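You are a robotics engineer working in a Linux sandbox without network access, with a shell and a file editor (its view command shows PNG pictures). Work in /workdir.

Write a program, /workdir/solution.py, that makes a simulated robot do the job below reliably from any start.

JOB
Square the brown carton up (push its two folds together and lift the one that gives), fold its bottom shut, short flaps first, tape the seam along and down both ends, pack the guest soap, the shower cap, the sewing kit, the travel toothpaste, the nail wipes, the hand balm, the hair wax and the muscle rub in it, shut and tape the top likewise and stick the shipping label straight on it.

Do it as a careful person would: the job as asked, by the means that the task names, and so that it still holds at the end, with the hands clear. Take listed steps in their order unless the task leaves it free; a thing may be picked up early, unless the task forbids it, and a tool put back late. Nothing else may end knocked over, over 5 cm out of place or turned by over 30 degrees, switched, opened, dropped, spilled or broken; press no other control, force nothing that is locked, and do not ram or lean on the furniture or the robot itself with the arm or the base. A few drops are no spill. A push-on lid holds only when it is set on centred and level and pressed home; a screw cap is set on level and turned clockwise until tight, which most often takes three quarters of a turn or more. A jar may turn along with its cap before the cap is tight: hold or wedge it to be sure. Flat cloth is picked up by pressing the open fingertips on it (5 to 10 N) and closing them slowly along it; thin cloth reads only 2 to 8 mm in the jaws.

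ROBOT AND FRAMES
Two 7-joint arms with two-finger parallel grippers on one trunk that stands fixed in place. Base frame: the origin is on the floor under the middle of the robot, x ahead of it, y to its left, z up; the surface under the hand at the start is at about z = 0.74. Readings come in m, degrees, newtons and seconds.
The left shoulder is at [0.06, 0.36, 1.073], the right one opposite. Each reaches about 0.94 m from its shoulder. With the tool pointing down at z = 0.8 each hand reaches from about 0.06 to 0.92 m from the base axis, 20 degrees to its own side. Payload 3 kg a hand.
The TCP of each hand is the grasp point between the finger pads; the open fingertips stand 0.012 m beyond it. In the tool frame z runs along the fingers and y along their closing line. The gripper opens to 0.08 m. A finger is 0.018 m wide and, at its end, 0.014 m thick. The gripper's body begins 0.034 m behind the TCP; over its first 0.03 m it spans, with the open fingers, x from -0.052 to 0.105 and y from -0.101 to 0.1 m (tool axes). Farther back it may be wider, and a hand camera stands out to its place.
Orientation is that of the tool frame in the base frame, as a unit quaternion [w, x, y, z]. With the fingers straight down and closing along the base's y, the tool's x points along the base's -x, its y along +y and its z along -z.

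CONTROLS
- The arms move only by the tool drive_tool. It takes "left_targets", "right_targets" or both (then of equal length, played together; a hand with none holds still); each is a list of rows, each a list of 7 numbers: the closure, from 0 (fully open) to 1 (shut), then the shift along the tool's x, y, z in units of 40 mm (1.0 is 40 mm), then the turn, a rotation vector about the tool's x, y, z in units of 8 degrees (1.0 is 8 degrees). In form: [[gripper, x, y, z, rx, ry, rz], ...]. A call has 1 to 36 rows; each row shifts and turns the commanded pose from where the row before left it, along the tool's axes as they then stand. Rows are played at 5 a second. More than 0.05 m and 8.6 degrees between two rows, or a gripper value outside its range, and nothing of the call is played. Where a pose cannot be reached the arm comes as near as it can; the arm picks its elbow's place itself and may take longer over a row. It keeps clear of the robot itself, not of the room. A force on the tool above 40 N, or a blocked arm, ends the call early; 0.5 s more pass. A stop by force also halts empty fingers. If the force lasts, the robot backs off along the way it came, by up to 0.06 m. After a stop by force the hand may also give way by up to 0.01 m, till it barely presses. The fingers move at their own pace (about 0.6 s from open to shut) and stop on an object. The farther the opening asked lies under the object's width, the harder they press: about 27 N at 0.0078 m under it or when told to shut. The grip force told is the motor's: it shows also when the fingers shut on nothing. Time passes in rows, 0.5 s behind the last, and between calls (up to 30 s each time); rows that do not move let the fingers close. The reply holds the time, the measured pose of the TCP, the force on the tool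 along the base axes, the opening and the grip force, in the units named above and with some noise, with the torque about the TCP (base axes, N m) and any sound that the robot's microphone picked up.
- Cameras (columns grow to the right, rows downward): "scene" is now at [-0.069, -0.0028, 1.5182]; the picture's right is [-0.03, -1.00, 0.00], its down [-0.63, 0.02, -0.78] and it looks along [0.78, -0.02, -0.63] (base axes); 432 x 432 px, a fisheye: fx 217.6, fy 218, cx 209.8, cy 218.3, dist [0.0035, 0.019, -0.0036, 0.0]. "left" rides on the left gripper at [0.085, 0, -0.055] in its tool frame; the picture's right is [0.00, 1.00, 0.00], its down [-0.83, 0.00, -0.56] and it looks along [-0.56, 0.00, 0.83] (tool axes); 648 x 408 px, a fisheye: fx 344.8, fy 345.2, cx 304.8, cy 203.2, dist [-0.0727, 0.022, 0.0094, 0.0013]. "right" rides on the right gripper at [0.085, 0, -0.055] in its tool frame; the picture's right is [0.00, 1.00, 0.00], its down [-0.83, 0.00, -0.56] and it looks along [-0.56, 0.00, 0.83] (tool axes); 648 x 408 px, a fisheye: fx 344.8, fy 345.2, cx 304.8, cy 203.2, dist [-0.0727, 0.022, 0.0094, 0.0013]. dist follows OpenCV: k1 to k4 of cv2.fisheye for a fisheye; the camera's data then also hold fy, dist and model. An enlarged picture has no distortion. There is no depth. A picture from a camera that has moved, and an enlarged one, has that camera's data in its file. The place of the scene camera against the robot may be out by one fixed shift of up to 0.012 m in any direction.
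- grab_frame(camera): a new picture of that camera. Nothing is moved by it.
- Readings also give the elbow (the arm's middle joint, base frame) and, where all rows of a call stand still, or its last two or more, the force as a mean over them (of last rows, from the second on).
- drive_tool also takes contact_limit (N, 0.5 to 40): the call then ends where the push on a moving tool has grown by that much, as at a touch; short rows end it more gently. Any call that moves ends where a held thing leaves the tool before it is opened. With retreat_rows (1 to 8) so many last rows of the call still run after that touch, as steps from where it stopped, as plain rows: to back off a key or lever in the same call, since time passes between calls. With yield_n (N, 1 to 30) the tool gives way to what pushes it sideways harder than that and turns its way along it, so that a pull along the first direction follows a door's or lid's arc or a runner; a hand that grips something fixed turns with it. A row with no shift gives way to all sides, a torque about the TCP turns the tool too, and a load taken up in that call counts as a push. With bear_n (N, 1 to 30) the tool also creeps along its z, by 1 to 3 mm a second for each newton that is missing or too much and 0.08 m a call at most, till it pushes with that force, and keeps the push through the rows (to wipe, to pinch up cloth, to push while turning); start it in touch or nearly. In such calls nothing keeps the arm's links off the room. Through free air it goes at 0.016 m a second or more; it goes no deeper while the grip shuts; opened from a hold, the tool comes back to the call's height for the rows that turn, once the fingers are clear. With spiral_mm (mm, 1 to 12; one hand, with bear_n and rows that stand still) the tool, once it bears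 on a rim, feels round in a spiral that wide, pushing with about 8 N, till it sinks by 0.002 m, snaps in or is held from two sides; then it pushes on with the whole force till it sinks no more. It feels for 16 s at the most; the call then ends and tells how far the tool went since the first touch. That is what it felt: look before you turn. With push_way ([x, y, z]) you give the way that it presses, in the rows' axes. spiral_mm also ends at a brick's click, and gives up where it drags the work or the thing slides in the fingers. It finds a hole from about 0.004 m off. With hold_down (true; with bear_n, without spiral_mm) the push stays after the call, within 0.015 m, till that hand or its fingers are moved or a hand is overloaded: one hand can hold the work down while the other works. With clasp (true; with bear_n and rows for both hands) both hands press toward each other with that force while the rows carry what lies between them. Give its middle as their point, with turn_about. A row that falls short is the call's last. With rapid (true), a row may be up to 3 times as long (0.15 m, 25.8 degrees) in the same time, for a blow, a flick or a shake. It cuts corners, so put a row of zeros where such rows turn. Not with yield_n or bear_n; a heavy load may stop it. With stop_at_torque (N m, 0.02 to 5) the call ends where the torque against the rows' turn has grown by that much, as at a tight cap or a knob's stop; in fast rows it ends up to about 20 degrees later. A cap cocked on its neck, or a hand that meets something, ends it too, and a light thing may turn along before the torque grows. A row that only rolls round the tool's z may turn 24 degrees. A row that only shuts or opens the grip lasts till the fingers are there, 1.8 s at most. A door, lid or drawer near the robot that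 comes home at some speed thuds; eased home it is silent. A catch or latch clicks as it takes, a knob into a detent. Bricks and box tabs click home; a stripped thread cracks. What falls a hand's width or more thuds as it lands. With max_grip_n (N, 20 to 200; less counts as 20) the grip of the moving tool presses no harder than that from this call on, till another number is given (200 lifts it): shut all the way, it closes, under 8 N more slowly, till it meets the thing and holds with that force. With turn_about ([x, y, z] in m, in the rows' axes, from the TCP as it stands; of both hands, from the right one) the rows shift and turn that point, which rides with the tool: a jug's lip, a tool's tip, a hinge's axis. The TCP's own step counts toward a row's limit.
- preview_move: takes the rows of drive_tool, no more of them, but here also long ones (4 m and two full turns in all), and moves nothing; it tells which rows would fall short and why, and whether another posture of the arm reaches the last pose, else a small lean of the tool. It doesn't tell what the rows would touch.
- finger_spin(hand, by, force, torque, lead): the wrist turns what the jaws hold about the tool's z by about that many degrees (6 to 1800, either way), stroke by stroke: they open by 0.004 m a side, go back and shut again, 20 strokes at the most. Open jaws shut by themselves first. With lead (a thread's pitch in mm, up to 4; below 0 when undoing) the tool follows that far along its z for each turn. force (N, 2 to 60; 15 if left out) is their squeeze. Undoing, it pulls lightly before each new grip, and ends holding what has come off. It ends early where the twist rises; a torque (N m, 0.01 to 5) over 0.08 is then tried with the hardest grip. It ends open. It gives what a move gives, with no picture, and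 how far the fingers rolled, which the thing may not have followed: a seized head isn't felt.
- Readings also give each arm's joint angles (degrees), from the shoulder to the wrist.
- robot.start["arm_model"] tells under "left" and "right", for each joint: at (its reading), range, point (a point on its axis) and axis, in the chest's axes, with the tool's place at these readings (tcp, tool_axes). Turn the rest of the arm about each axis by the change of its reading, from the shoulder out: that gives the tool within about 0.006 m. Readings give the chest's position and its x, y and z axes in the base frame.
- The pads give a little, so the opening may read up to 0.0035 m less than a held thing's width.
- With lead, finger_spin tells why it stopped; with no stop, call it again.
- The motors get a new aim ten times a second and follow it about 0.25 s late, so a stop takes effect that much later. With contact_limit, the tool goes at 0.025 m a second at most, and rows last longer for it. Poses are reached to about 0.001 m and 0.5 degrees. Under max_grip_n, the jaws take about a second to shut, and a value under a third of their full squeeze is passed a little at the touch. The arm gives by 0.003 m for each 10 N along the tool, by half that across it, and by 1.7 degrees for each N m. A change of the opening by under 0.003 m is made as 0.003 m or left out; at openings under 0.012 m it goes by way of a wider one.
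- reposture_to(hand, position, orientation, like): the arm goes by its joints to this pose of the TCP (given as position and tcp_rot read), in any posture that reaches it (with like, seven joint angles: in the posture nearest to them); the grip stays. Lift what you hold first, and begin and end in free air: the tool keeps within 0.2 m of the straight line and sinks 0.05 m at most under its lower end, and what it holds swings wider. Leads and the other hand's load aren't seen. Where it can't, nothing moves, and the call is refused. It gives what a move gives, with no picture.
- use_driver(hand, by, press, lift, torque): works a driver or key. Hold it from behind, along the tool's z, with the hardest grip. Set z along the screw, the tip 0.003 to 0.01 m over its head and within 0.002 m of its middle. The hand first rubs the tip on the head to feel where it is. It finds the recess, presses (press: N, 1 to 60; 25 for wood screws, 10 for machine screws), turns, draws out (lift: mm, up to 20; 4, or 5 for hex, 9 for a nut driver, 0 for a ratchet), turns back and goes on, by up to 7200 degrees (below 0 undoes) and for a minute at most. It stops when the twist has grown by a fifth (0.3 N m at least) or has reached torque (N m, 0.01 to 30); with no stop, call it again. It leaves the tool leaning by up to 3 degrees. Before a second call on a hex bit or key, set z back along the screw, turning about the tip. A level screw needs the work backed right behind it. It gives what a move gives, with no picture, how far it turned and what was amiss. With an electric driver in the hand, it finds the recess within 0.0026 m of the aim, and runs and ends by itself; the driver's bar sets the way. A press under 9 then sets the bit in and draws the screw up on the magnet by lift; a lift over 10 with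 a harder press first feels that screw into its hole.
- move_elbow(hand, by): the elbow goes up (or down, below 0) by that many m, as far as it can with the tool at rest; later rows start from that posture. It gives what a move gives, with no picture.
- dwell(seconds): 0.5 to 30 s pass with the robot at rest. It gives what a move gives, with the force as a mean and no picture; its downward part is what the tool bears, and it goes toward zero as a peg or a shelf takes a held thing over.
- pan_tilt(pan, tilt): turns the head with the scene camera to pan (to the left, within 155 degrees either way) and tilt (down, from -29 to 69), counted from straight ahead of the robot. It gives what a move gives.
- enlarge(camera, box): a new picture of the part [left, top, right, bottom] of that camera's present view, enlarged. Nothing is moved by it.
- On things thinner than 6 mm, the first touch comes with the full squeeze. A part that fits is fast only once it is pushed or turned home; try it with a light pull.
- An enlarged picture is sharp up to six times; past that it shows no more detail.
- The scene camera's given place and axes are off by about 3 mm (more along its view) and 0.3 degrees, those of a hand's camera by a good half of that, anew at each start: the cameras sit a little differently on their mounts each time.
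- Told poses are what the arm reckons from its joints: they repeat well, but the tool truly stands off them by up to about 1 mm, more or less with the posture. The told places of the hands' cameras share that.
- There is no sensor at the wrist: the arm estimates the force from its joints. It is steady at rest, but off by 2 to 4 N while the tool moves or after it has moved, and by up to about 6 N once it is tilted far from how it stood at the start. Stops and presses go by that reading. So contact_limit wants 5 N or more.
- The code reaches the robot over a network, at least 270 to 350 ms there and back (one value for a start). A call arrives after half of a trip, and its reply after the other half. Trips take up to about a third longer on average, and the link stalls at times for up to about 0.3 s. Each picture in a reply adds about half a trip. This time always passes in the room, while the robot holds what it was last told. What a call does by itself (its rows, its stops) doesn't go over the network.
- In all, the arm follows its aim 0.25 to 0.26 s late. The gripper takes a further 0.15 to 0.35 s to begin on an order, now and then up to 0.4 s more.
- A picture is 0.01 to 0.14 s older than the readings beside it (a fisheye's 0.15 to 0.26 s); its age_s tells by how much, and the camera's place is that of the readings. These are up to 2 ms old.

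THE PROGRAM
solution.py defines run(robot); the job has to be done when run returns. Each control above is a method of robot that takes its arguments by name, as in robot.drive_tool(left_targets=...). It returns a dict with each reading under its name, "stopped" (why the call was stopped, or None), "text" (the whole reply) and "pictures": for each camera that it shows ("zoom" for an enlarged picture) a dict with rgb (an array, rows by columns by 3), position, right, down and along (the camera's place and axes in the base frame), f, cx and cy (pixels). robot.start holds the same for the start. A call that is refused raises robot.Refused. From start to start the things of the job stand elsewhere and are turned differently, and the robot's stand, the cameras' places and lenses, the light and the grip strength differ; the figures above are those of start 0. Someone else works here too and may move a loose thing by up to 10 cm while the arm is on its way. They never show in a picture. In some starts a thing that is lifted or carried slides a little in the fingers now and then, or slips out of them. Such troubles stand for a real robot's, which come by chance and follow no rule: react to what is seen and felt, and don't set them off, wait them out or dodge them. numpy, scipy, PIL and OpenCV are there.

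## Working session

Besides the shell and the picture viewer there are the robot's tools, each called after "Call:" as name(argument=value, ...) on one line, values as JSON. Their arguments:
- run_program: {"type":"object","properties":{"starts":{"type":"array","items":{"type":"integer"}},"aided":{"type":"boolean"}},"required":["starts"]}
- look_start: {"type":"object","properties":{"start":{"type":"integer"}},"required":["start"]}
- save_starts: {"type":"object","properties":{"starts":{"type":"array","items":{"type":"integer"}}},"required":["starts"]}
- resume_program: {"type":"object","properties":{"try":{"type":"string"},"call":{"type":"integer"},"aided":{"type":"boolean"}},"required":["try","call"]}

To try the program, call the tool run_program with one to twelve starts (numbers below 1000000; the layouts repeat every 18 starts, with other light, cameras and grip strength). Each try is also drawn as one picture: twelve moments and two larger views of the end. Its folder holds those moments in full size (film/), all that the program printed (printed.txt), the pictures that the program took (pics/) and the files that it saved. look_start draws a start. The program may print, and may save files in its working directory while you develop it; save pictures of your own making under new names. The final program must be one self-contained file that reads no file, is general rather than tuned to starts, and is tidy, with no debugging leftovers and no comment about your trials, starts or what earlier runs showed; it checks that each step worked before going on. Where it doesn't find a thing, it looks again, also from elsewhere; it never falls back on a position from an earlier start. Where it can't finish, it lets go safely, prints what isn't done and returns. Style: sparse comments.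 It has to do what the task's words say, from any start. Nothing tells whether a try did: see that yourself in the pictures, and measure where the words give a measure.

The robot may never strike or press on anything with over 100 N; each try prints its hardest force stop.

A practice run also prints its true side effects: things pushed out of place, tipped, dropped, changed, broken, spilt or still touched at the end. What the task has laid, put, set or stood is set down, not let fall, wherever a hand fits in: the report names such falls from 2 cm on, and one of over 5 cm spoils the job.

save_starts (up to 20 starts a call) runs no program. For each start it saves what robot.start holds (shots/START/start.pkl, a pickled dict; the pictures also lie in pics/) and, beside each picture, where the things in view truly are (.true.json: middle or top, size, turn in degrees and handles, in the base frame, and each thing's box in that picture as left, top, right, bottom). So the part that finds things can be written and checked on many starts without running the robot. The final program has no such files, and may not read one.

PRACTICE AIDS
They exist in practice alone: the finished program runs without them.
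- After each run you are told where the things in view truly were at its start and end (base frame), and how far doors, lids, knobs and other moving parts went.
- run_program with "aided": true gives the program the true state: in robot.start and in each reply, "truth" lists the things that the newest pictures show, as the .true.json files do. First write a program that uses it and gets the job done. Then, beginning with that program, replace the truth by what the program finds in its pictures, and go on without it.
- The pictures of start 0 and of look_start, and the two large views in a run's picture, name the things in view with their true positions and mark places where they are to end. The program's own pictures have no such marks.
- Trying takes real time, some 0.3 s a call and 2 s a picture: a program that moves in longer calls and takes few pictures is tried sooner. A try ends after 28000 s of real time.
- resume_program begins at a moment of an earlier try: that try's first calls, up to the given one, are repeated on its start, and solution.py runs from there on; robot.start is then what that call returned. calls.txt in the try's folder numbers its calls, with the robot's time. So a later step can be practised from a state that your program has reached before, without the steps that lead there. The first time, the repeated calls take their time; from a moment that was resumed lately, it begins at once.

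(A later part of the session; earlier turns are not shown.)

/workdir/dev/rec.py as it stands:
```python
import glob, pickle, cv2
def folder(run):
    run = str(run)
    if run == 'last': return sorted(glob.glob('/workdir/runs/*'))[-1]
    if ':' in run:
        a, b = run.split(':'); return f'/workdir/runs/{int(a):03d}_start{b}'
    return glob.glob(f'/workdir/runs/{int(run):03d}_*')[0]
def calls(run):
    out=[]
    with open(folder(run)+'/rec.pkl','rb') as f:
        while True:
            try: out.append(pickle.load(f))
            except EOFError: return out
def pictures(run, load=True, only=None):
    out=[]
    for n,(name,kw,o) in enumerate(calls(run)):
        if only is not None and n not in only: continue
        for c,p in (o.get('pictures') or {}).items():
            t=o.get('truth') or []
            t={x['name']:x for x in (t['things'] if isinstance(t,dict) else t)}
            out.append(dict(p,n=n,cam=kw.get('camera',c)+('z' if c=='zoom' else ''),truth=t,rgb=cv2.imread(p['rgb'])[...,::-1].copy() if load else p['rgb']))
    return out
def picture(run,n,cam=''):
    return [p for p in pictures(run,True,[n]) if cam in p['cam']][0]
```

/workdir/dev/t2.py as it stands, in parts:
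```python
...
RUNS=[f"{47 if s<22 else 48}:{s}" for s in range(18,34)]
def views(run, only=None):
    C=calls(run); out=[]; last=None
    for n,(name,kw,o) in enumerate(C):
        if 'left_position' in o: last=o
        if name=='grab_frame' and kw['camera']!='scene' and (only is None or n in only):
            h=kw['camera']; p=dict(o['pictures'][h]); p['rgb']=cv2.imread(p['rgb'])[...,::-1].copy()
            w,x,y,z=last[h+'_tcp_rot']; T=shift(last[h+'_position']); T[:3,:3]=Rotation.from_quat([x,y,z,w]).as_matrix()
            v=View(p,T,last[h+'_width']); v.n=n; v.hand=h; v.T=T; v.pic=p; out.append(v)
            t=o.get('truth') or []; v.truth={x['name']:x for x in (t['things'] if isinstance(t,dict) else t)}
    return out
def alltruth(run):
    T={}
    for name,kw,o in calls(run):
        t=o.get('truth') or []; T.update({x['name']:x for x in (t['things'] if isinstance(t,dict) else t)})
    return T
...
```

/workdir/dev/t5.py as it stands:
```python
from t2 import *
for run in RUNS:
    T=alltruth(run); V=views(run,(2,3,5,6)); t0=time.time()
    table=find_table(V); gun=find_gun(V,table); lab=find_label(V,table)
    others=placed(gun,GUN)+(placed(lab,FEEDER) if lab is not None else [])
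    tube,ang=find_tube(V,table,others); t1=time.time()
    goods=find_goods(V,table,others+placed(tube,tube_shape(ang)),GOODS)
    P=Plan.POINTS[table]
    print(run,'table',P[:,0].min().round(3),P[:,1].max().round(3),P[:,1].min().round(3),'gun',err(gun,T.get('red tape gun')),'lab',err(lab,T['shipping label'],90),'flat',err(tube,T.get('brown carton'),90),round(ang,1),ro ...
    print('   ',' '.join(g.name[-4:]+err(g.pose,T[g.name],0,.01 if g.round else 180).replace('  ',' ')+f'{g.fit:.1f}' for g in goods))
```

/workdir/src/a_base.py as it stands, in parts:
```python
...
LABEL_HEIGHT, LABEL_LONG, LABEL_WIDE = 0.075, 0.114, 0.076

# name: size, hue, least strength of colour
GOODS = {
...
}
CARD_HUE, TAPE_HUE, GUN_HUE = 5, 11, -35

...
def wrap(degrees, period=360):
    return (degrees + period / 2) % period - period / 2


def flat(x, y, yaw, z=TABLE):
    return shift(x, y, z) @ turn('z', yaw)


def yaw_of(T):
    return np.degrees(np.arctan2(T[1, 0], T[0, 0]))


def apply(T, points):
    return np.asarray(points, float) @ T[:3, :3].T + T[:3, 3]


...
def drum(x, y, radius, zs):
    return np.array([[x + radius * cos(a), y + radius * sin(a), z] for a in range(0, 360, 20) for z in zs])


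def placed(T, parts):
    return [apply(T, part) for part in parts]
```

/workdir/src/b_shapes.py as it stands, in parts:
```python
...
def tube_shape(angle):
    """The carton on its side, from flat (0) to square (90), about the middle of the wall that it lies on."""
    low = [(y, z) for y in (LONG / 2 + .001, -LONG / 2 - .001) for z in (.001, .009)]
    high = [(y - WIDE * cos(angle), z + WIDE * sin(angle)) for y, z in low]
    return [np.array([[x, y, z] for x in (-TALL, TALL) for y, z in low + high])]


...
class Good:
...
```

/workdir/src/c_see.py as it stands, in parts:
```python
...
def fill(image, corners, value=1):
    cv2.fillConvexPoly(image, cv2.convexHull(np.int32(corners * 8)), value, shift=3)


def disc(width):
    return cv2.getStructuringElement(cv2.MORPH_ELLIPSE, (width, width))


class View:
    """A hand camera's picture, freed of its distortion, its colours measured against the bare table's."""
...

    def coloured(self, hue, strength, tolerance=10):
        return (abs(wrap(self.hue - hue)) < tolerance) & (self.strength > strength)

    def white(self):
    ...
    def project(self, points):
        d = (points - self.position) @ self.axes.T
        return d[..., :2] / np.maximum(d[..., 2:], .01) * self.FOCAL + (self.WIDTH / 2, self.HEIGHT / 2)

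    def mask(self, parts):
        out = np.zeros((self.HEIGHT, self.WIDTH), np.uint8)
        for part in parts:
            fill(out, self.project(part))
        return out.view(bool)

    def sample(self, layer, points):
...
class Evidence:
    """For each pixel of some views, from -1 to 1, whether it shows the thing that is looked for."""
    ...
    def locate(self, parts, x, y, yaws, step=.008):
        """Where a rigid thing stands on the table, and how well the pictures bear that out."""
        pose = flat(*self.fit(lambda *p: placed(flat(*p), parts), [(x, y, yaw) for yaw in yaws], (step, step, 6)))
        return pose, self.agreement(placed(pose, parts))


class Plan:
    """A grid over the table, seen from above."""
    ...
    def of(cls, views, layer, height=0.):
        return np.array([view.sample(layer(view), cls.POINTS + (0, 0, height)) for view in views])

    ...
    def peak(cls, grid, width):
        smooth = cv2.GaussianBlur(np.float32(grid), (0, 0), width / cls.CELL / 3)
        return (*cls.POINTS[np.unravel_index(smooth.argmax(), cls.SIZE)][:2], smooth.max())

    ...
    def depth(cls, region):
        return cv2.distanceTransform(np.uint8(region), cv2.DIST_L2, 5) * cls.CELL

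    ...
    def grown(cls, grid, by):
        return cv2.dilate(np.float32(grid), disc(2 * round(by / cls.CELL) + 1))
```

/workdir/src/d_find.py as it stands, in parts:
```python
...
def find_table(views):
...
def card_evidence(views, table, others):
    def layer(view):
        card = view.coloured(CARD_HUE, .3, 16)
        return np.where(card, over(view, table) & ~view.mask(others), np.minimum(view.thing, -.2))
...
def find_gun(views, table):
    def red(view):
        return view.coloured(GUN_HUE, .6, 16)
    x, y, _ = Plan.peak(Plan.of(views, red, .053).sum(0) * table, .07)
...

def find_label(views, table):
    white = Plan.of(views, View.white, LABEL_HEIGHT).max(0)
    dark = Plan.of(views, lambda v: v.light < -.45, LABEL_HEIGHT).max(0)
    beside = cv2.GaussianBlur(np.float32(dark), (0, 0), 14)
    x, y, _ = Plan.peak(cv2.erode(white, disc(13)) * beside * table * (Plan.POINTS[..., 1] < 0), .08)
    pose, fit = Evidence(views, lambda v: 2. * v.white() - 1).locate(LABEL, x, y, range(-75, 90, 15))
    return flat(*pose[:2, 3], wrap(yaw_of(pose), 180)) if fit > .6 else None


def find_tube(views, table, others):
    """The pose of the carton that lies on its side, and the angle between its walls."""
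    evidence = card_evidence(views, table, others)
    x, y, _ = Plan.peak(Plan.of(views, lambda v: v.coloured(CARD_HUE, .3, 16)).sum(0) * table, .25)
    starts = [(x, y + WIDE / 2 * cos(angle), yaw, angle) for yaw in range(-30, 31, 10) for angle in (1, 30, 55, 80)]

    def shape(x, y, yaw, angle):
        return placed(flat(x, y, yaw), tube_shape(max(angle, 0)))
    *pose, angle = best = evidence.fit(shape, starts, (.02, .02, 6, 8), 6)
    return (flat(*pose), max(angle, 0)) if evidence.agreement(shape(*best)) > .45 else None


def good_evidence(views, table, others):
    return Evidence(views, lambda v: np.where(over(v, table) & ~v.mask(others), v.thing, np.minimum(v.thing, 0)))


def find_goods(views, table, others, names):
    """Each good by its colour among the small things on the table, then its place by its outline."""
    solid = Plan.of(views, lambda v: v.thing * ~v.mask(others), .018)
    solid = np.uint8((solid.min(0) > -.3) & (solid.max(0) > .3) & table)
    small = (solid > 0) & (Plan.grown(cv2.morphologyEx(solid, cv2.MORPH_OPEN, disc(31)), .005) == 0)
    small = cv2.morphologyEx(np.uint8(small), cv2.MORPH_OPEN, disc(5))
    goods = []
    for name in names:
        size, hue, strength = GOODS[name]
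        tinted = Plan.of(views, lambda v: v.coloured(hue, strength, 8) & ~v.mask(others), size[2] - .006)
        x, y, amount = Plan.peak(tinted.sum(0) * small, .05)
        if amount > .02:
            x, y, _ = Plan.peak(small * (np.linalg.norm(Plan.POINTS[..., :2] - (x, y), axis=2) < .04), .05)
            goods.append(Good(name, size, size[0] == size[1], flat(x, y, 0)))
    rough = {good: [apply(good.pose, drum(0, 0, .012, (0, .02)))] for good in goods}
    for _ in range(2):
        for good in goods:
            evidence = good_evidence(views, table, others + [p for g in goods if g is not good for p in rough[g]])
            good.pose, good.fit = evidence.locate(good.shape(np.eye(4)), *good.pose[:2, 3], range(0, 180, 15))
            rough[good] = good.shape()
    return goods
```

View /tmp/a.png

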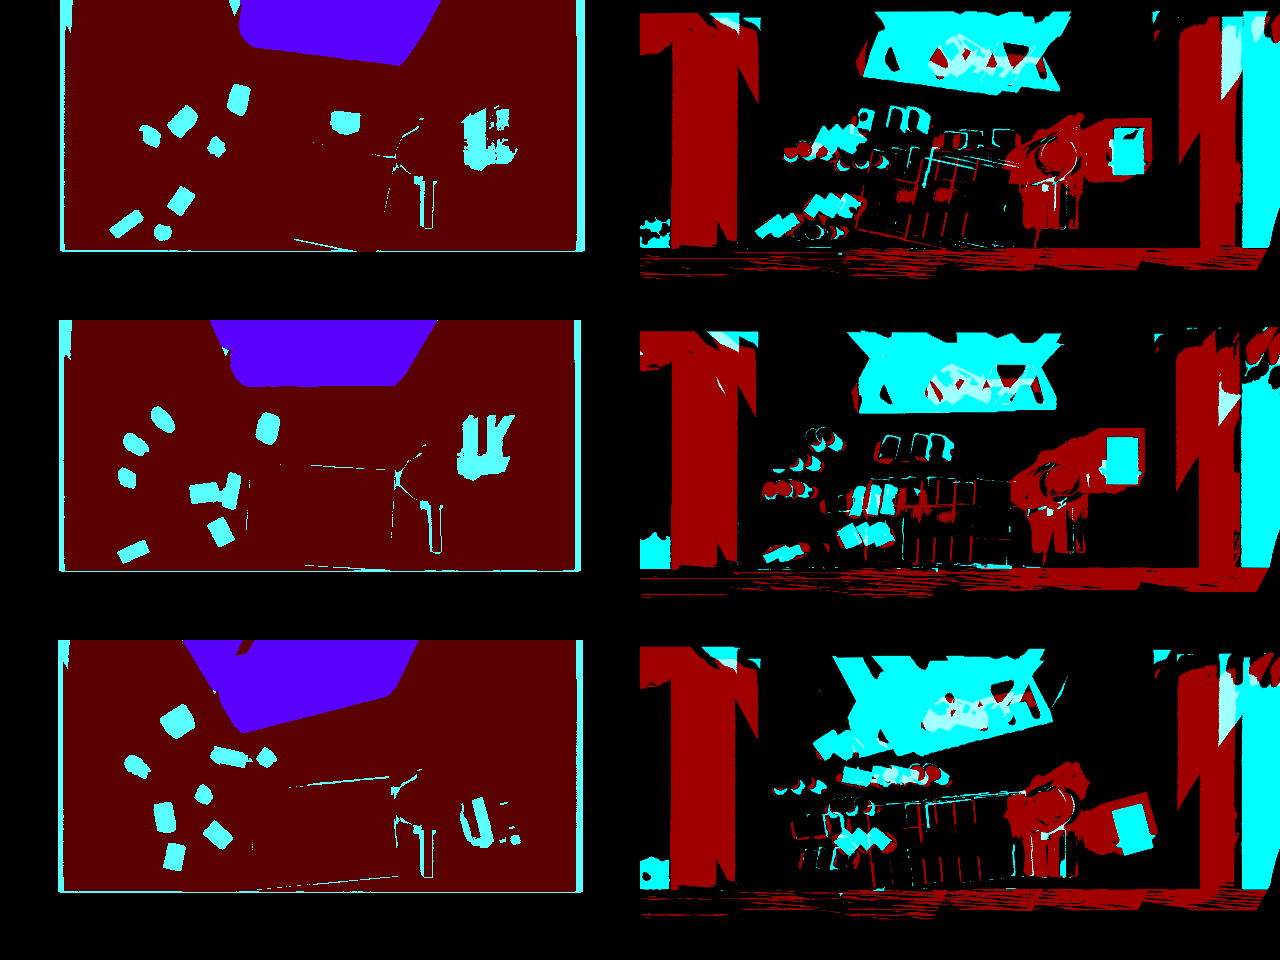

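```bash
cd /workdir/dev; cat > t7.py <<'E'
from t2 import *
for run in RUNS:
    C=calls(run); first={}; pos=None
    for n,(name,kw,o) in enumerate(C):
        if 'left_position' in o: pos=(o['left_position'],o['right_position'])
        t=o.get('truth') or []
        for x in (t['things'] if isinstance(t,dict) else t):
            if 'centre' in x and 'size' in x:
                k=x['name']
                if k in first and np.linalg.norm(np.subtract(first[k][1]['centre'],x['centre']))>.003: print(run,k,first[k][0],first[k][1]['centre'],first[k][1]['yaw'],first[k][2],'->',n,x['centre'],x['yaw'],pos)
                first[k]=(n,x,pos)
E
python3 t7.py; grep -A1 drive_tool ../runs/048_start23/log.txt | grep -o 'l p=[^]]*]'
cd ../src; python3 - <<'E'
s=open('a_base.py').read()
a=s.index('# name: size'); b=s.index('CARD_HUE,')
s=s[:a]+'''# name: size, hue, least strength of colour, range of lightness
GOODS = {
    'guest soap': ((.062, .042, .026), 89, .4, (-3, 1)),
    'shower cap': ((.060, .040, .024), -58, .3, (0, 1)),
    'sewing kit': ((.064, .042, .022), 6, .85, (-.45, 1)),
    'travel toothpaste': ((.084, .028, .026), -168, .5, (-3, 1)),
    'nail wipes': ((.070, .030, .030), -38, .6, (-3, 0)),
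    'hand balm': ((.040, .040, .036), -107, .4, (-3, 1)),
    'hair wax': ((.040, .040, .036), -7, .45, (-3, -.25)),
    'muscle rub': ((.040, .040, .036), 143, .45, (-3, 1)),
}
'''+s[b:]
open('a_base.py','w').write(s)
s=open('c_see.py').read()
s=s.replace('''    def coloured(self, hue, strength, tolerance=10):
        return (abs(wrap(self.hue - hue)) < tolerance) & (self.strength > strength)
''','''    def coloured(self, hue, strength, light=(-3, 1), tolerance=16):
        lit = (self.light > light[0]) & (self.light < light[1])
        return (abs(wrap(self.hue - hue)) < tolerance) & (self.strength > strength) & lit
''')
s=s.replace('''    def mask(self, parts):
        out = np.zeros((self.HEIGHT, self.WIDTH), np.uint8)
        for part in parts:
            fill(out, self.project(part))
        return out.view(bool)
''','''    def mask(self, parts, margin=0):
        out = np.zeros((self.HEIGHT, self.WIDTH), np.uint8)
        for part in parts:
            fill(out, self.project(part))
        return cv2.dilate(out, disc(2 * margin + 1)) > 0
''')
open('c_see.py','w').write(s)
s=open('d_find.py').read()
s=s.replace("CARD_HUE, .3, 16)","CARD_HUE, .3)").replace("GUN_HUE, .6, 16)","GUN_HUE, .6)")
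a=s.index('def find_label'); b=s.index('def find_tube')
s=s[:a]+'''def narrow(region, width):
    """The parts of a region of the plan that are nowhere as wide as that."""
    wide = cv2.morphologyEx(np.uint8(region), cv2.MORPH_OPEN, disc(round(width / Plan.CELL)))
    return region & (Plan.grown(wide, .005) == 0)


def find_label(views, table):
    white = cv2.morphologyEx(Plan.of(views, View.white, LABEL_HEIGHT).max(0), cv2.MORPH_CLOSE, disc(9)) > .5
    dark = Plan.of(views, lambda v: (v.light < -.45) & (v.strength < .3), LABEL_HEIGHT).max(0)
    inner = Plan.depth(narrow(white, .095) & table) > .025
    x, y, _ = Plan.peak(inner * cv2.GaussianBlur(dark, (0, 0), 15), .06)
    pose, fit = Evidence(views, lambda v: 2. * v.white() - 1).locate(LABEL, x, y, range(-75, 90, 15))
    return flat(*pose[:2, 3], wrap(yaw_of(pose), 180)) if fit > .6 else None


'''+s[b:]
a=s.index('def find_goods')
s=s[:a]+'''def find_goods(views, table, others, names):
    """Each good by its colour among the small things on the table, then its place by its outline."""
    free = {view: ~view.mask(others, 4) for view in views}
    solid = Plan.of(views, lambda v: v.thing * free[v], .018)
    small = narrow((solid.min(0) > -.3) & (solid.max(0) > .3) & table, .08)
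    small = cv2.morphologyEx(np.uint8(small), cv2.MORPH_OPEN, disc(7))
    looks = Plan.of(views, free.get, .018).sum(0) + .5
    goods = []
    for name in names:
        size, *colour = GOODS[name]
        tinted = Plan.of(views, lambda v: v.coloured(*colour, 8) & free[v], size[2] - .006).sum(0) / looks
        x, y, amount = Plan.peak(tinted * small, .05)
        if amount > .015:
            x, y, _ = Plan.peak(small * (np.linalg.norm(Plan.POINTS[..., :2] - (x, y), axis=2) < .04), .05)
            goods.append(Good(name, size, size[0] == size[1], flat(x, y, 0)))
            goods[-1].amount = amount
    rough = {good: [apply(good.pose, drum(0, 0, .012, (0, .02)))] for good in goods}
    for _ in range(2):
        for good in goods:
            evidence = good_evidence(views, table, others + [p for g in goods if g is not good for p in rough[g]])
            good.pose, good.fit = evidence.locate(good.shape(np.eye(4)), *good.pose[:2, 3], range(0, 180, 15))
            rough[good] = good.shape()
    return goods
'''
open('d_find.py','w').write(s)
E
cd ../dev; sed -i "s/T=alltruth(run); V=views(run,(2,3,5,6)); t0/T=alltruth(run); V=views(run,(2,3,5,6)); [T.update(v.truth) for v in V]; t0/; s/f'{g.fit:.1f}'/f'{g.fit:.1f}|{g.amount:.2f}'/" t5.py; python3 t5.py | sed 's/  */ /g'
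```

```text
48:23 hair wax 12 [0.753, 0.379, 0.758] 2.0 ([0.5699, 0.3628, 0.8501], [0.7552, -0.5053, 0.9653]) -> 13 [0.772, 0.437, 0.758] 2.0 ([0.7777, 0.3558, 0.8392], [0.7553, -0.5053, 0.9653])
l p=[0.62, 0.3297, 1.0601]
l p=[0.6398, 0.0801, 1.0606]
l p=[0.7531, 0.3788, 0.8501]
l p=[0.5699, 0.3628, 0.8501]
l p=[0.7777, 0.3558, 0.8392]
l p=[0.8413, 0.2946, 0.8402]
l p=[0.7167, 0.1876, 0.8499]
l p=[0.6197, 0.1456, 0.8503]
l p=[0.7214, 0.1184, 0.8504]
l p=[0.8258, 0.0492, 0.834]
47:18 table 0.518 0.497 -0.802 gun ( -2.0 0.9 0.1) lab ( -3.0 -1.0 0.0) flat ( -2.8 -0.3 0.0) 0 0.4 1.6
 soap( 0.5 -0.3 -1.1)0.8|0.20 cap( -1.5 0.5 1.4)0.9|0.61 kit( 0.8 0.2 0.6)0.9|0.61 aste( 3.0 -0.5 0.2)0.9|0.06 ipes( -1.3 -1.8 -1.0)0.9|0.13 balm( -0.8 0.0 0.0)0.9|0.36 wax( 1.5 -0.5 0.0)0.9|0.41 rub( 0.2 0.3 -0.0)0.7|0.46
47:19 table 0.52 0.46 -0.855 gun ( 0.5 -0.2 -0.2) lab ( 0.5 -0.5 -0.9) flat ( -2.1 0.3 0.5) 2.0 0.4 1.5
 soap( -0.5 -0.5 0.5)0.9|0.10 cap( -1.8 1.3 0.0)0.9|0.56 kit( 3.0 1.5 0.8)0.9|0.60 aste( 2.0 3.0 2.5)0.8|0.06 ipes( 0.5 0.2 1.1)0.9|0.09 balm( -1.5 -1.0 -0.0)0.8|0.40 wax(148.2 -907.5 -0.0)0.0|0.27 rub( -1.5 -0.5 0.0)0.8|0.43
47:20 table 0.52 0.548 -0.762 gun ( 0.7 -2.5 -0.5) lab ( 0.7 -3.0 -0.4) flat ( -1.9 -1.0 0.5) 0.5 0.4 1.5
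 soap( -0.5 0.0 -2.0)0.9|0.15 cap( -2.0 -1.8 0.8)1.0|0.49 kit( -0.5 -1.0 1.4)0.9|0.16 aste( 0.0 1.0 -0.2)0.9|0.04 ipes( -1.5 -0.7 0.9)1.0|0.03 balm( 0.3 0.0 -0.0)0.9|0.33 wax( -0.3 -1.0 0.0)0.9|0.41 rub( -0.3 -1.2 0.0)0.8|0.46
47:21 table 0.52 0.553 -0.755 gun ( 0.9 -1.4 -0.5) lab ( -0.5 -2.5 -0.8) flat ( -0.4 -0.0 -0.3) 0 0.4 1.5
 soap( 1.5 2.0 -1.1)0.9|0.07 cap( 2.0 -0.0 2.0)1.0|0.59 kit( 0.2 1.5 0.4)1.0|0.61 aste( 1.5 2.5 1.5)0.9|0.07 ipes( -0.5 1.0 -0.4)1.0|0.08 balm( 1.5 3.2 0.0)0.9|0.41 wax( 1.3 1.8 -0.0)0.9|0.32 rub( 2.0 2.5 -0.0)0.8|0.39
48:22 table 0.522 0.56 -0.758 gun ( 4.8 -0.6 -0.2) lab ( 4.5 -2.8 1.1) flat ( 0.7 -1.3 0.1) 2.0 0.4 1.5
 soap( 1.5 -1.0 -0.5)0.9|0.07 cap( 1.0 -0.5 0.5)1.0|0.62 kit( 0.0 0.0 2.8)1.0|0.58 aste( 2.5 -0.0 -1.2)0.9|0.10 ipes( -1.5 -1.7 -0.7)0.9|0.07 balm( 1.2 -0.7 -0.0)0.7|0.35 wax( 1.5 -1.0 -0.0)0.9|0.33 rub( 1.0 -0.5 -0.0)0.8|0.25
48:23 table 0.52 0.55 -0.753 gun ( 1.9 0.1 -0.0) lab ( 0.5 -1.2 -0.9) flat ( -2.2 -0.6 0.8) 1.5 0.3 1.4
 soap( -1.5 0.5 -0.2)1.0|0.11 cap( -1.0 1.7 0.8)1.0|0.62 kit( -0.2 0.3 -0.3)0.9|0.61 aste( -1.0 0.5 -0.5)1.0|0.09 ipes( -0.7 0.5 -0.2)1.0|0.06 balm( 0.0 0.5 0.0)0.9|0.45 wax( -1.3 0.8 -0.0)0.9|0.39 rub( 1.2 2.3 -0.0)0.8|0.48
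48:24 table 0.518 0.553 -0.75 gun ( -0.5 1.6 -0.1) lab ( -1.2 1.3 -0.8) flat ( -3.1 0.3 0.5) 0 0.4 1.5
 soap( -2.5 1.0 0.5)1.0|0.08 cap( -5.2 0.5 -2.9)1.0|0.54 kit( -3.2 0.3 0.1)1.0|0.60 aste( -2.5 2.5 0.5)0.9|0.05 ipes( -4.0 0.7 0.1)1.0|0.06 balm( -3.0 1.5 0.0)0.8|0.40 wax( -2.0 1.0 -0.0)0.9|0.39 rub( -1.0 1.2 0.0)0.7|0.46
48:25 table 0.518 0.548 -0.755 gun ( -0.8 0.6 0.2) lab ( -2.8 -1.5 -0.6) flat ( -2.5 -2.5 0.2) 0 0.4 1.6
 soap( 0.5 -1.5 -1.2)0.9|0.11 cap( -2.0 -1.5 -2.2)1.0|0.56 kit( 0.2 0.0 2.6)1.0|0.54 aste( 0.0 -2.0 0.5)0.9|0.08 ipes( -1.0 -0.5 1.5)1.0|0.05 balm( 0.2 -2.0 -0.0)0.9|0.44 wax( 0.3 -1.7 0.0)0.9|0.41 rub( 1.0 -1.0 -0.0)0.8|0.39
48:26 table 0.52 0.6 -0.702 gun ( 2.2 -0.3 0.2) lab ( -1.0 -1.0 0.0) flat ( -1.2 -0.0 0.2) 0 0.4 1.6
 soap( -0.2 1.0 0.0)1.0|0.13 cap( -1.0 1.5 -2.4)0.9|0.58 kit( -2.0 -1.2 0.1)1.0|0.57 aste( -1.0 2.5 1.5)0.8|0.11 ipes( -3.2 0.0 0.5)1.0|0.14 balm( 0.0 1.0 0.0)0.8|0.37 wax( -0.5 1.0 -0.0)0.8|0.38 rub( -0.8 1.3 0.0)0.9|0.46
48:27 table 0.568 0.497 -0.802 gun ( 3.0 -1.0 -0.6) lab none flat ( -0.1 -3.3 0.6) 0 0.4 1.6
 soap( -0.5 -4.0 -0.4)1.0|0.14 cap( -2.0 -3.5 2.2)1.0|0.38 kit( 0.8 -4.2 -0.1)1.0|0.61 aste( 0.5 -4.0 0.0)0.7|0.06 ipes( -2.0 -5.3 0.5)1.0|0.13 balm( 0.2 -3.0 0.0)0.8|0.38 wax( 0.5 -3.3 0.0)0.9|0.38 rub( 0.3 -4.3 0.0)0.8|0.43
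48:28 table 0.52 0.445 -0.855 gun ( 0.9 -1.4 -0.4) lab ( -1.5 -1.8 0.0) flat ( -0.9 -3.1 0.4) 0 0.4 1.6
 soap( -1.0 -3.5 0.3)0.9|0.17 cap( 0.0 -5.0 3.2)1.0|0.64 kit( -0.5 -1.0 0.2)1.0|0.60 aste( -1.0 -3.2 -0.5)0.9|0.07 ipes( 0.0 -4.0 0.5)1.0|0.07 balm( 0.0 -2.5 -0.0)0.8|0.44 wax( -0.8 -2.5 0.0)0.9|0.37 rub( -0.2 -2.2 -0.0)0.8|0.37
48:29 table 0.568 0.598 -0.705 gun none lab ( -2.0 -1.8 -0.4) flat ( 0.4 -2.2 0.5) 0.4 0.4 1.5
 soap( 0.8 -0.5 0.2)0.9|0.15 cap( -0.5 -1.0 0.0)0.9|0.35 kit( 1.8 -2.0 0.2)0.9|0.55 aste( 2.0 -0.5 -1.5)0.8|0.09 ipes( 1.0 0.5 0.3)0.8|0.08 balm( 1.0 0.0 0.0)0.8|0.42 wax( 0.8 -1.0 -0.0)0.8|0.37 rub( 6.0 2.0 0.0)0.6|0.44
48:30 table 0.52 0.505 -0.798 gun ( 3.2 1.0 -0.6) lab ( 0.7 2.0 -1.0) flat ( -1.3 -1.4 1.2) 0.5 0.4 1.6
 soap( -2.0 -0.7 -0.2)0.9|0.15 cap( 0.2 -0.0 2.6)0.9|0.42 kit( 3.5 1.0 -3.2)0.8|0.42 aste( -1.8 -0.3 -0.1)0.9|0.08 ipes( -1.5 -2.2 -0.7)1.0|0.11 balm( -2.0 -1.0 -0.0)0.8|0.38 wax( -1.5 -1.0 -0.0)0.8|0.42 rub( -1.8 -0.2 0.0)0.8|0.41
48:31 table 0.522 0.55 -0.75 gun ( 2.0 0.4 0.1) lab ( -1.0 -0.5 0.4) flat ( 0.2 -0.9 -0.2) 0 0.4 1.5
 soap( 0.0 -1.0 0.4)0.9|0.05 cap( 0.5 -1.0 -1.9)1.0|0.62 kit( 2.5 0.5 -0.2)0.9|0.59 aste( 1.3 0.2 0.1)0.9|0.05 ipes( -2.5 -4.0 0.8)0.9|0.15 balm( 1.2 -0.5 -0.0)0.8|0.35 wax( 0.2 -1.0 0.0)0.9|0.42 rub( 1.0 -0.2 -0.0)0.9|0.40
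48:32 table 0.518 0.553 -0.758 gun ( -1.0 -3.9 -1.0) lab none flat ( -2.3 -1.9 -0.4) 0 0.3 1.4
 soap( -2.0 1.0 -0.4)0.9|0.15 cap( -2.2 1.0 -0.2)1.0|0.44 kit( -3.0 1.5 0.5)0.9|0.60 aste( 1.0 -0.5 1.1)0.8|0.06 balm( -1.2 0.8 0.0)0.9|0.44 wax( 0.0 -1.0 0.0)0.9|0.41 rub( -0.5 1.3 -0.0)0.9|0.44
48:33 table 0.518 0.507 -0.798 gun ( -1.5 2.0 0.1) lab none flat ( -4.7 -1.3 0.3) 0 0.4 1.5
 soap( -3.0 -0.8 0.0)0.8|0.03 cap( -4.5 0.0 -0.3)1.0|0.57 kit( -7.0 0.5 -0.2)0.9|0.56 aste( -3.0 -1.0 0.8)0.9|0.05 ipes( -4.2 -1.3 0.2)0.9|0.06 balm( -2.2 0.0 -0.0)0.8|0.41 wax( -3.2 -0.8 0.0)0.8|0.38 rub( -3.0 -0.2 0.0)0.8|0.40
```

```bash
cd /workdir/dev; cat > t6.py <<'E'
from t2 import *
ims=[]
for run in ('48:27','48:33','48:32','47:19'):
    T=alltruth(run); views_=V=views(run,(2,3,5,6))
    table=find_table(V); gun=find_gun(V,table); others=placed(gun,GUN); tube,ang=find_tube(V,table,others); others+=placed(tube,tube_shape(ang))
    free = {view: ~view.mask(others, 4) for view in V}
    solid = Plan.of(V, lambda v: v.thing * free[v], .018); s=(solid.min(0) > -.3) & (solid.max(0) > .3) & table
    small = narrow(s, .08); small = cv2.morphologyEx(np.uint8(small), cv2.MORPH_OPEN, disc(7))
    white = cv2.morphologyEx(Plan.of(V, View.white, LABEL_HEIGHT).max(0), cv2.MORPH_CLOSE, disc(9)) > .5
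    dark = Plan.of(V, lambda v: (v.light < -.45) & (v.strength < .3), LABEL_HEIGHT).max(0)
    inner = Plan.depth(narrow(white, .095) & table) > .025
    a=np.dstack([s*255,small*255,table*90]); b=np.dstack([white*255,inner*255,dark*160])
    v=V[3]; 
    ims.append(np.hstack([np.uint8(a)[::-1,::-1],np.uint8(b)[::-1,::-1],cv2.resize(v.pic['rgb'][::-1,::-1,::-1],(508,320))]))
cv2.imwrite('/tmp/a.png',np.vstack(ims))
E
python3 t6.py
```

```text
(no output)
```

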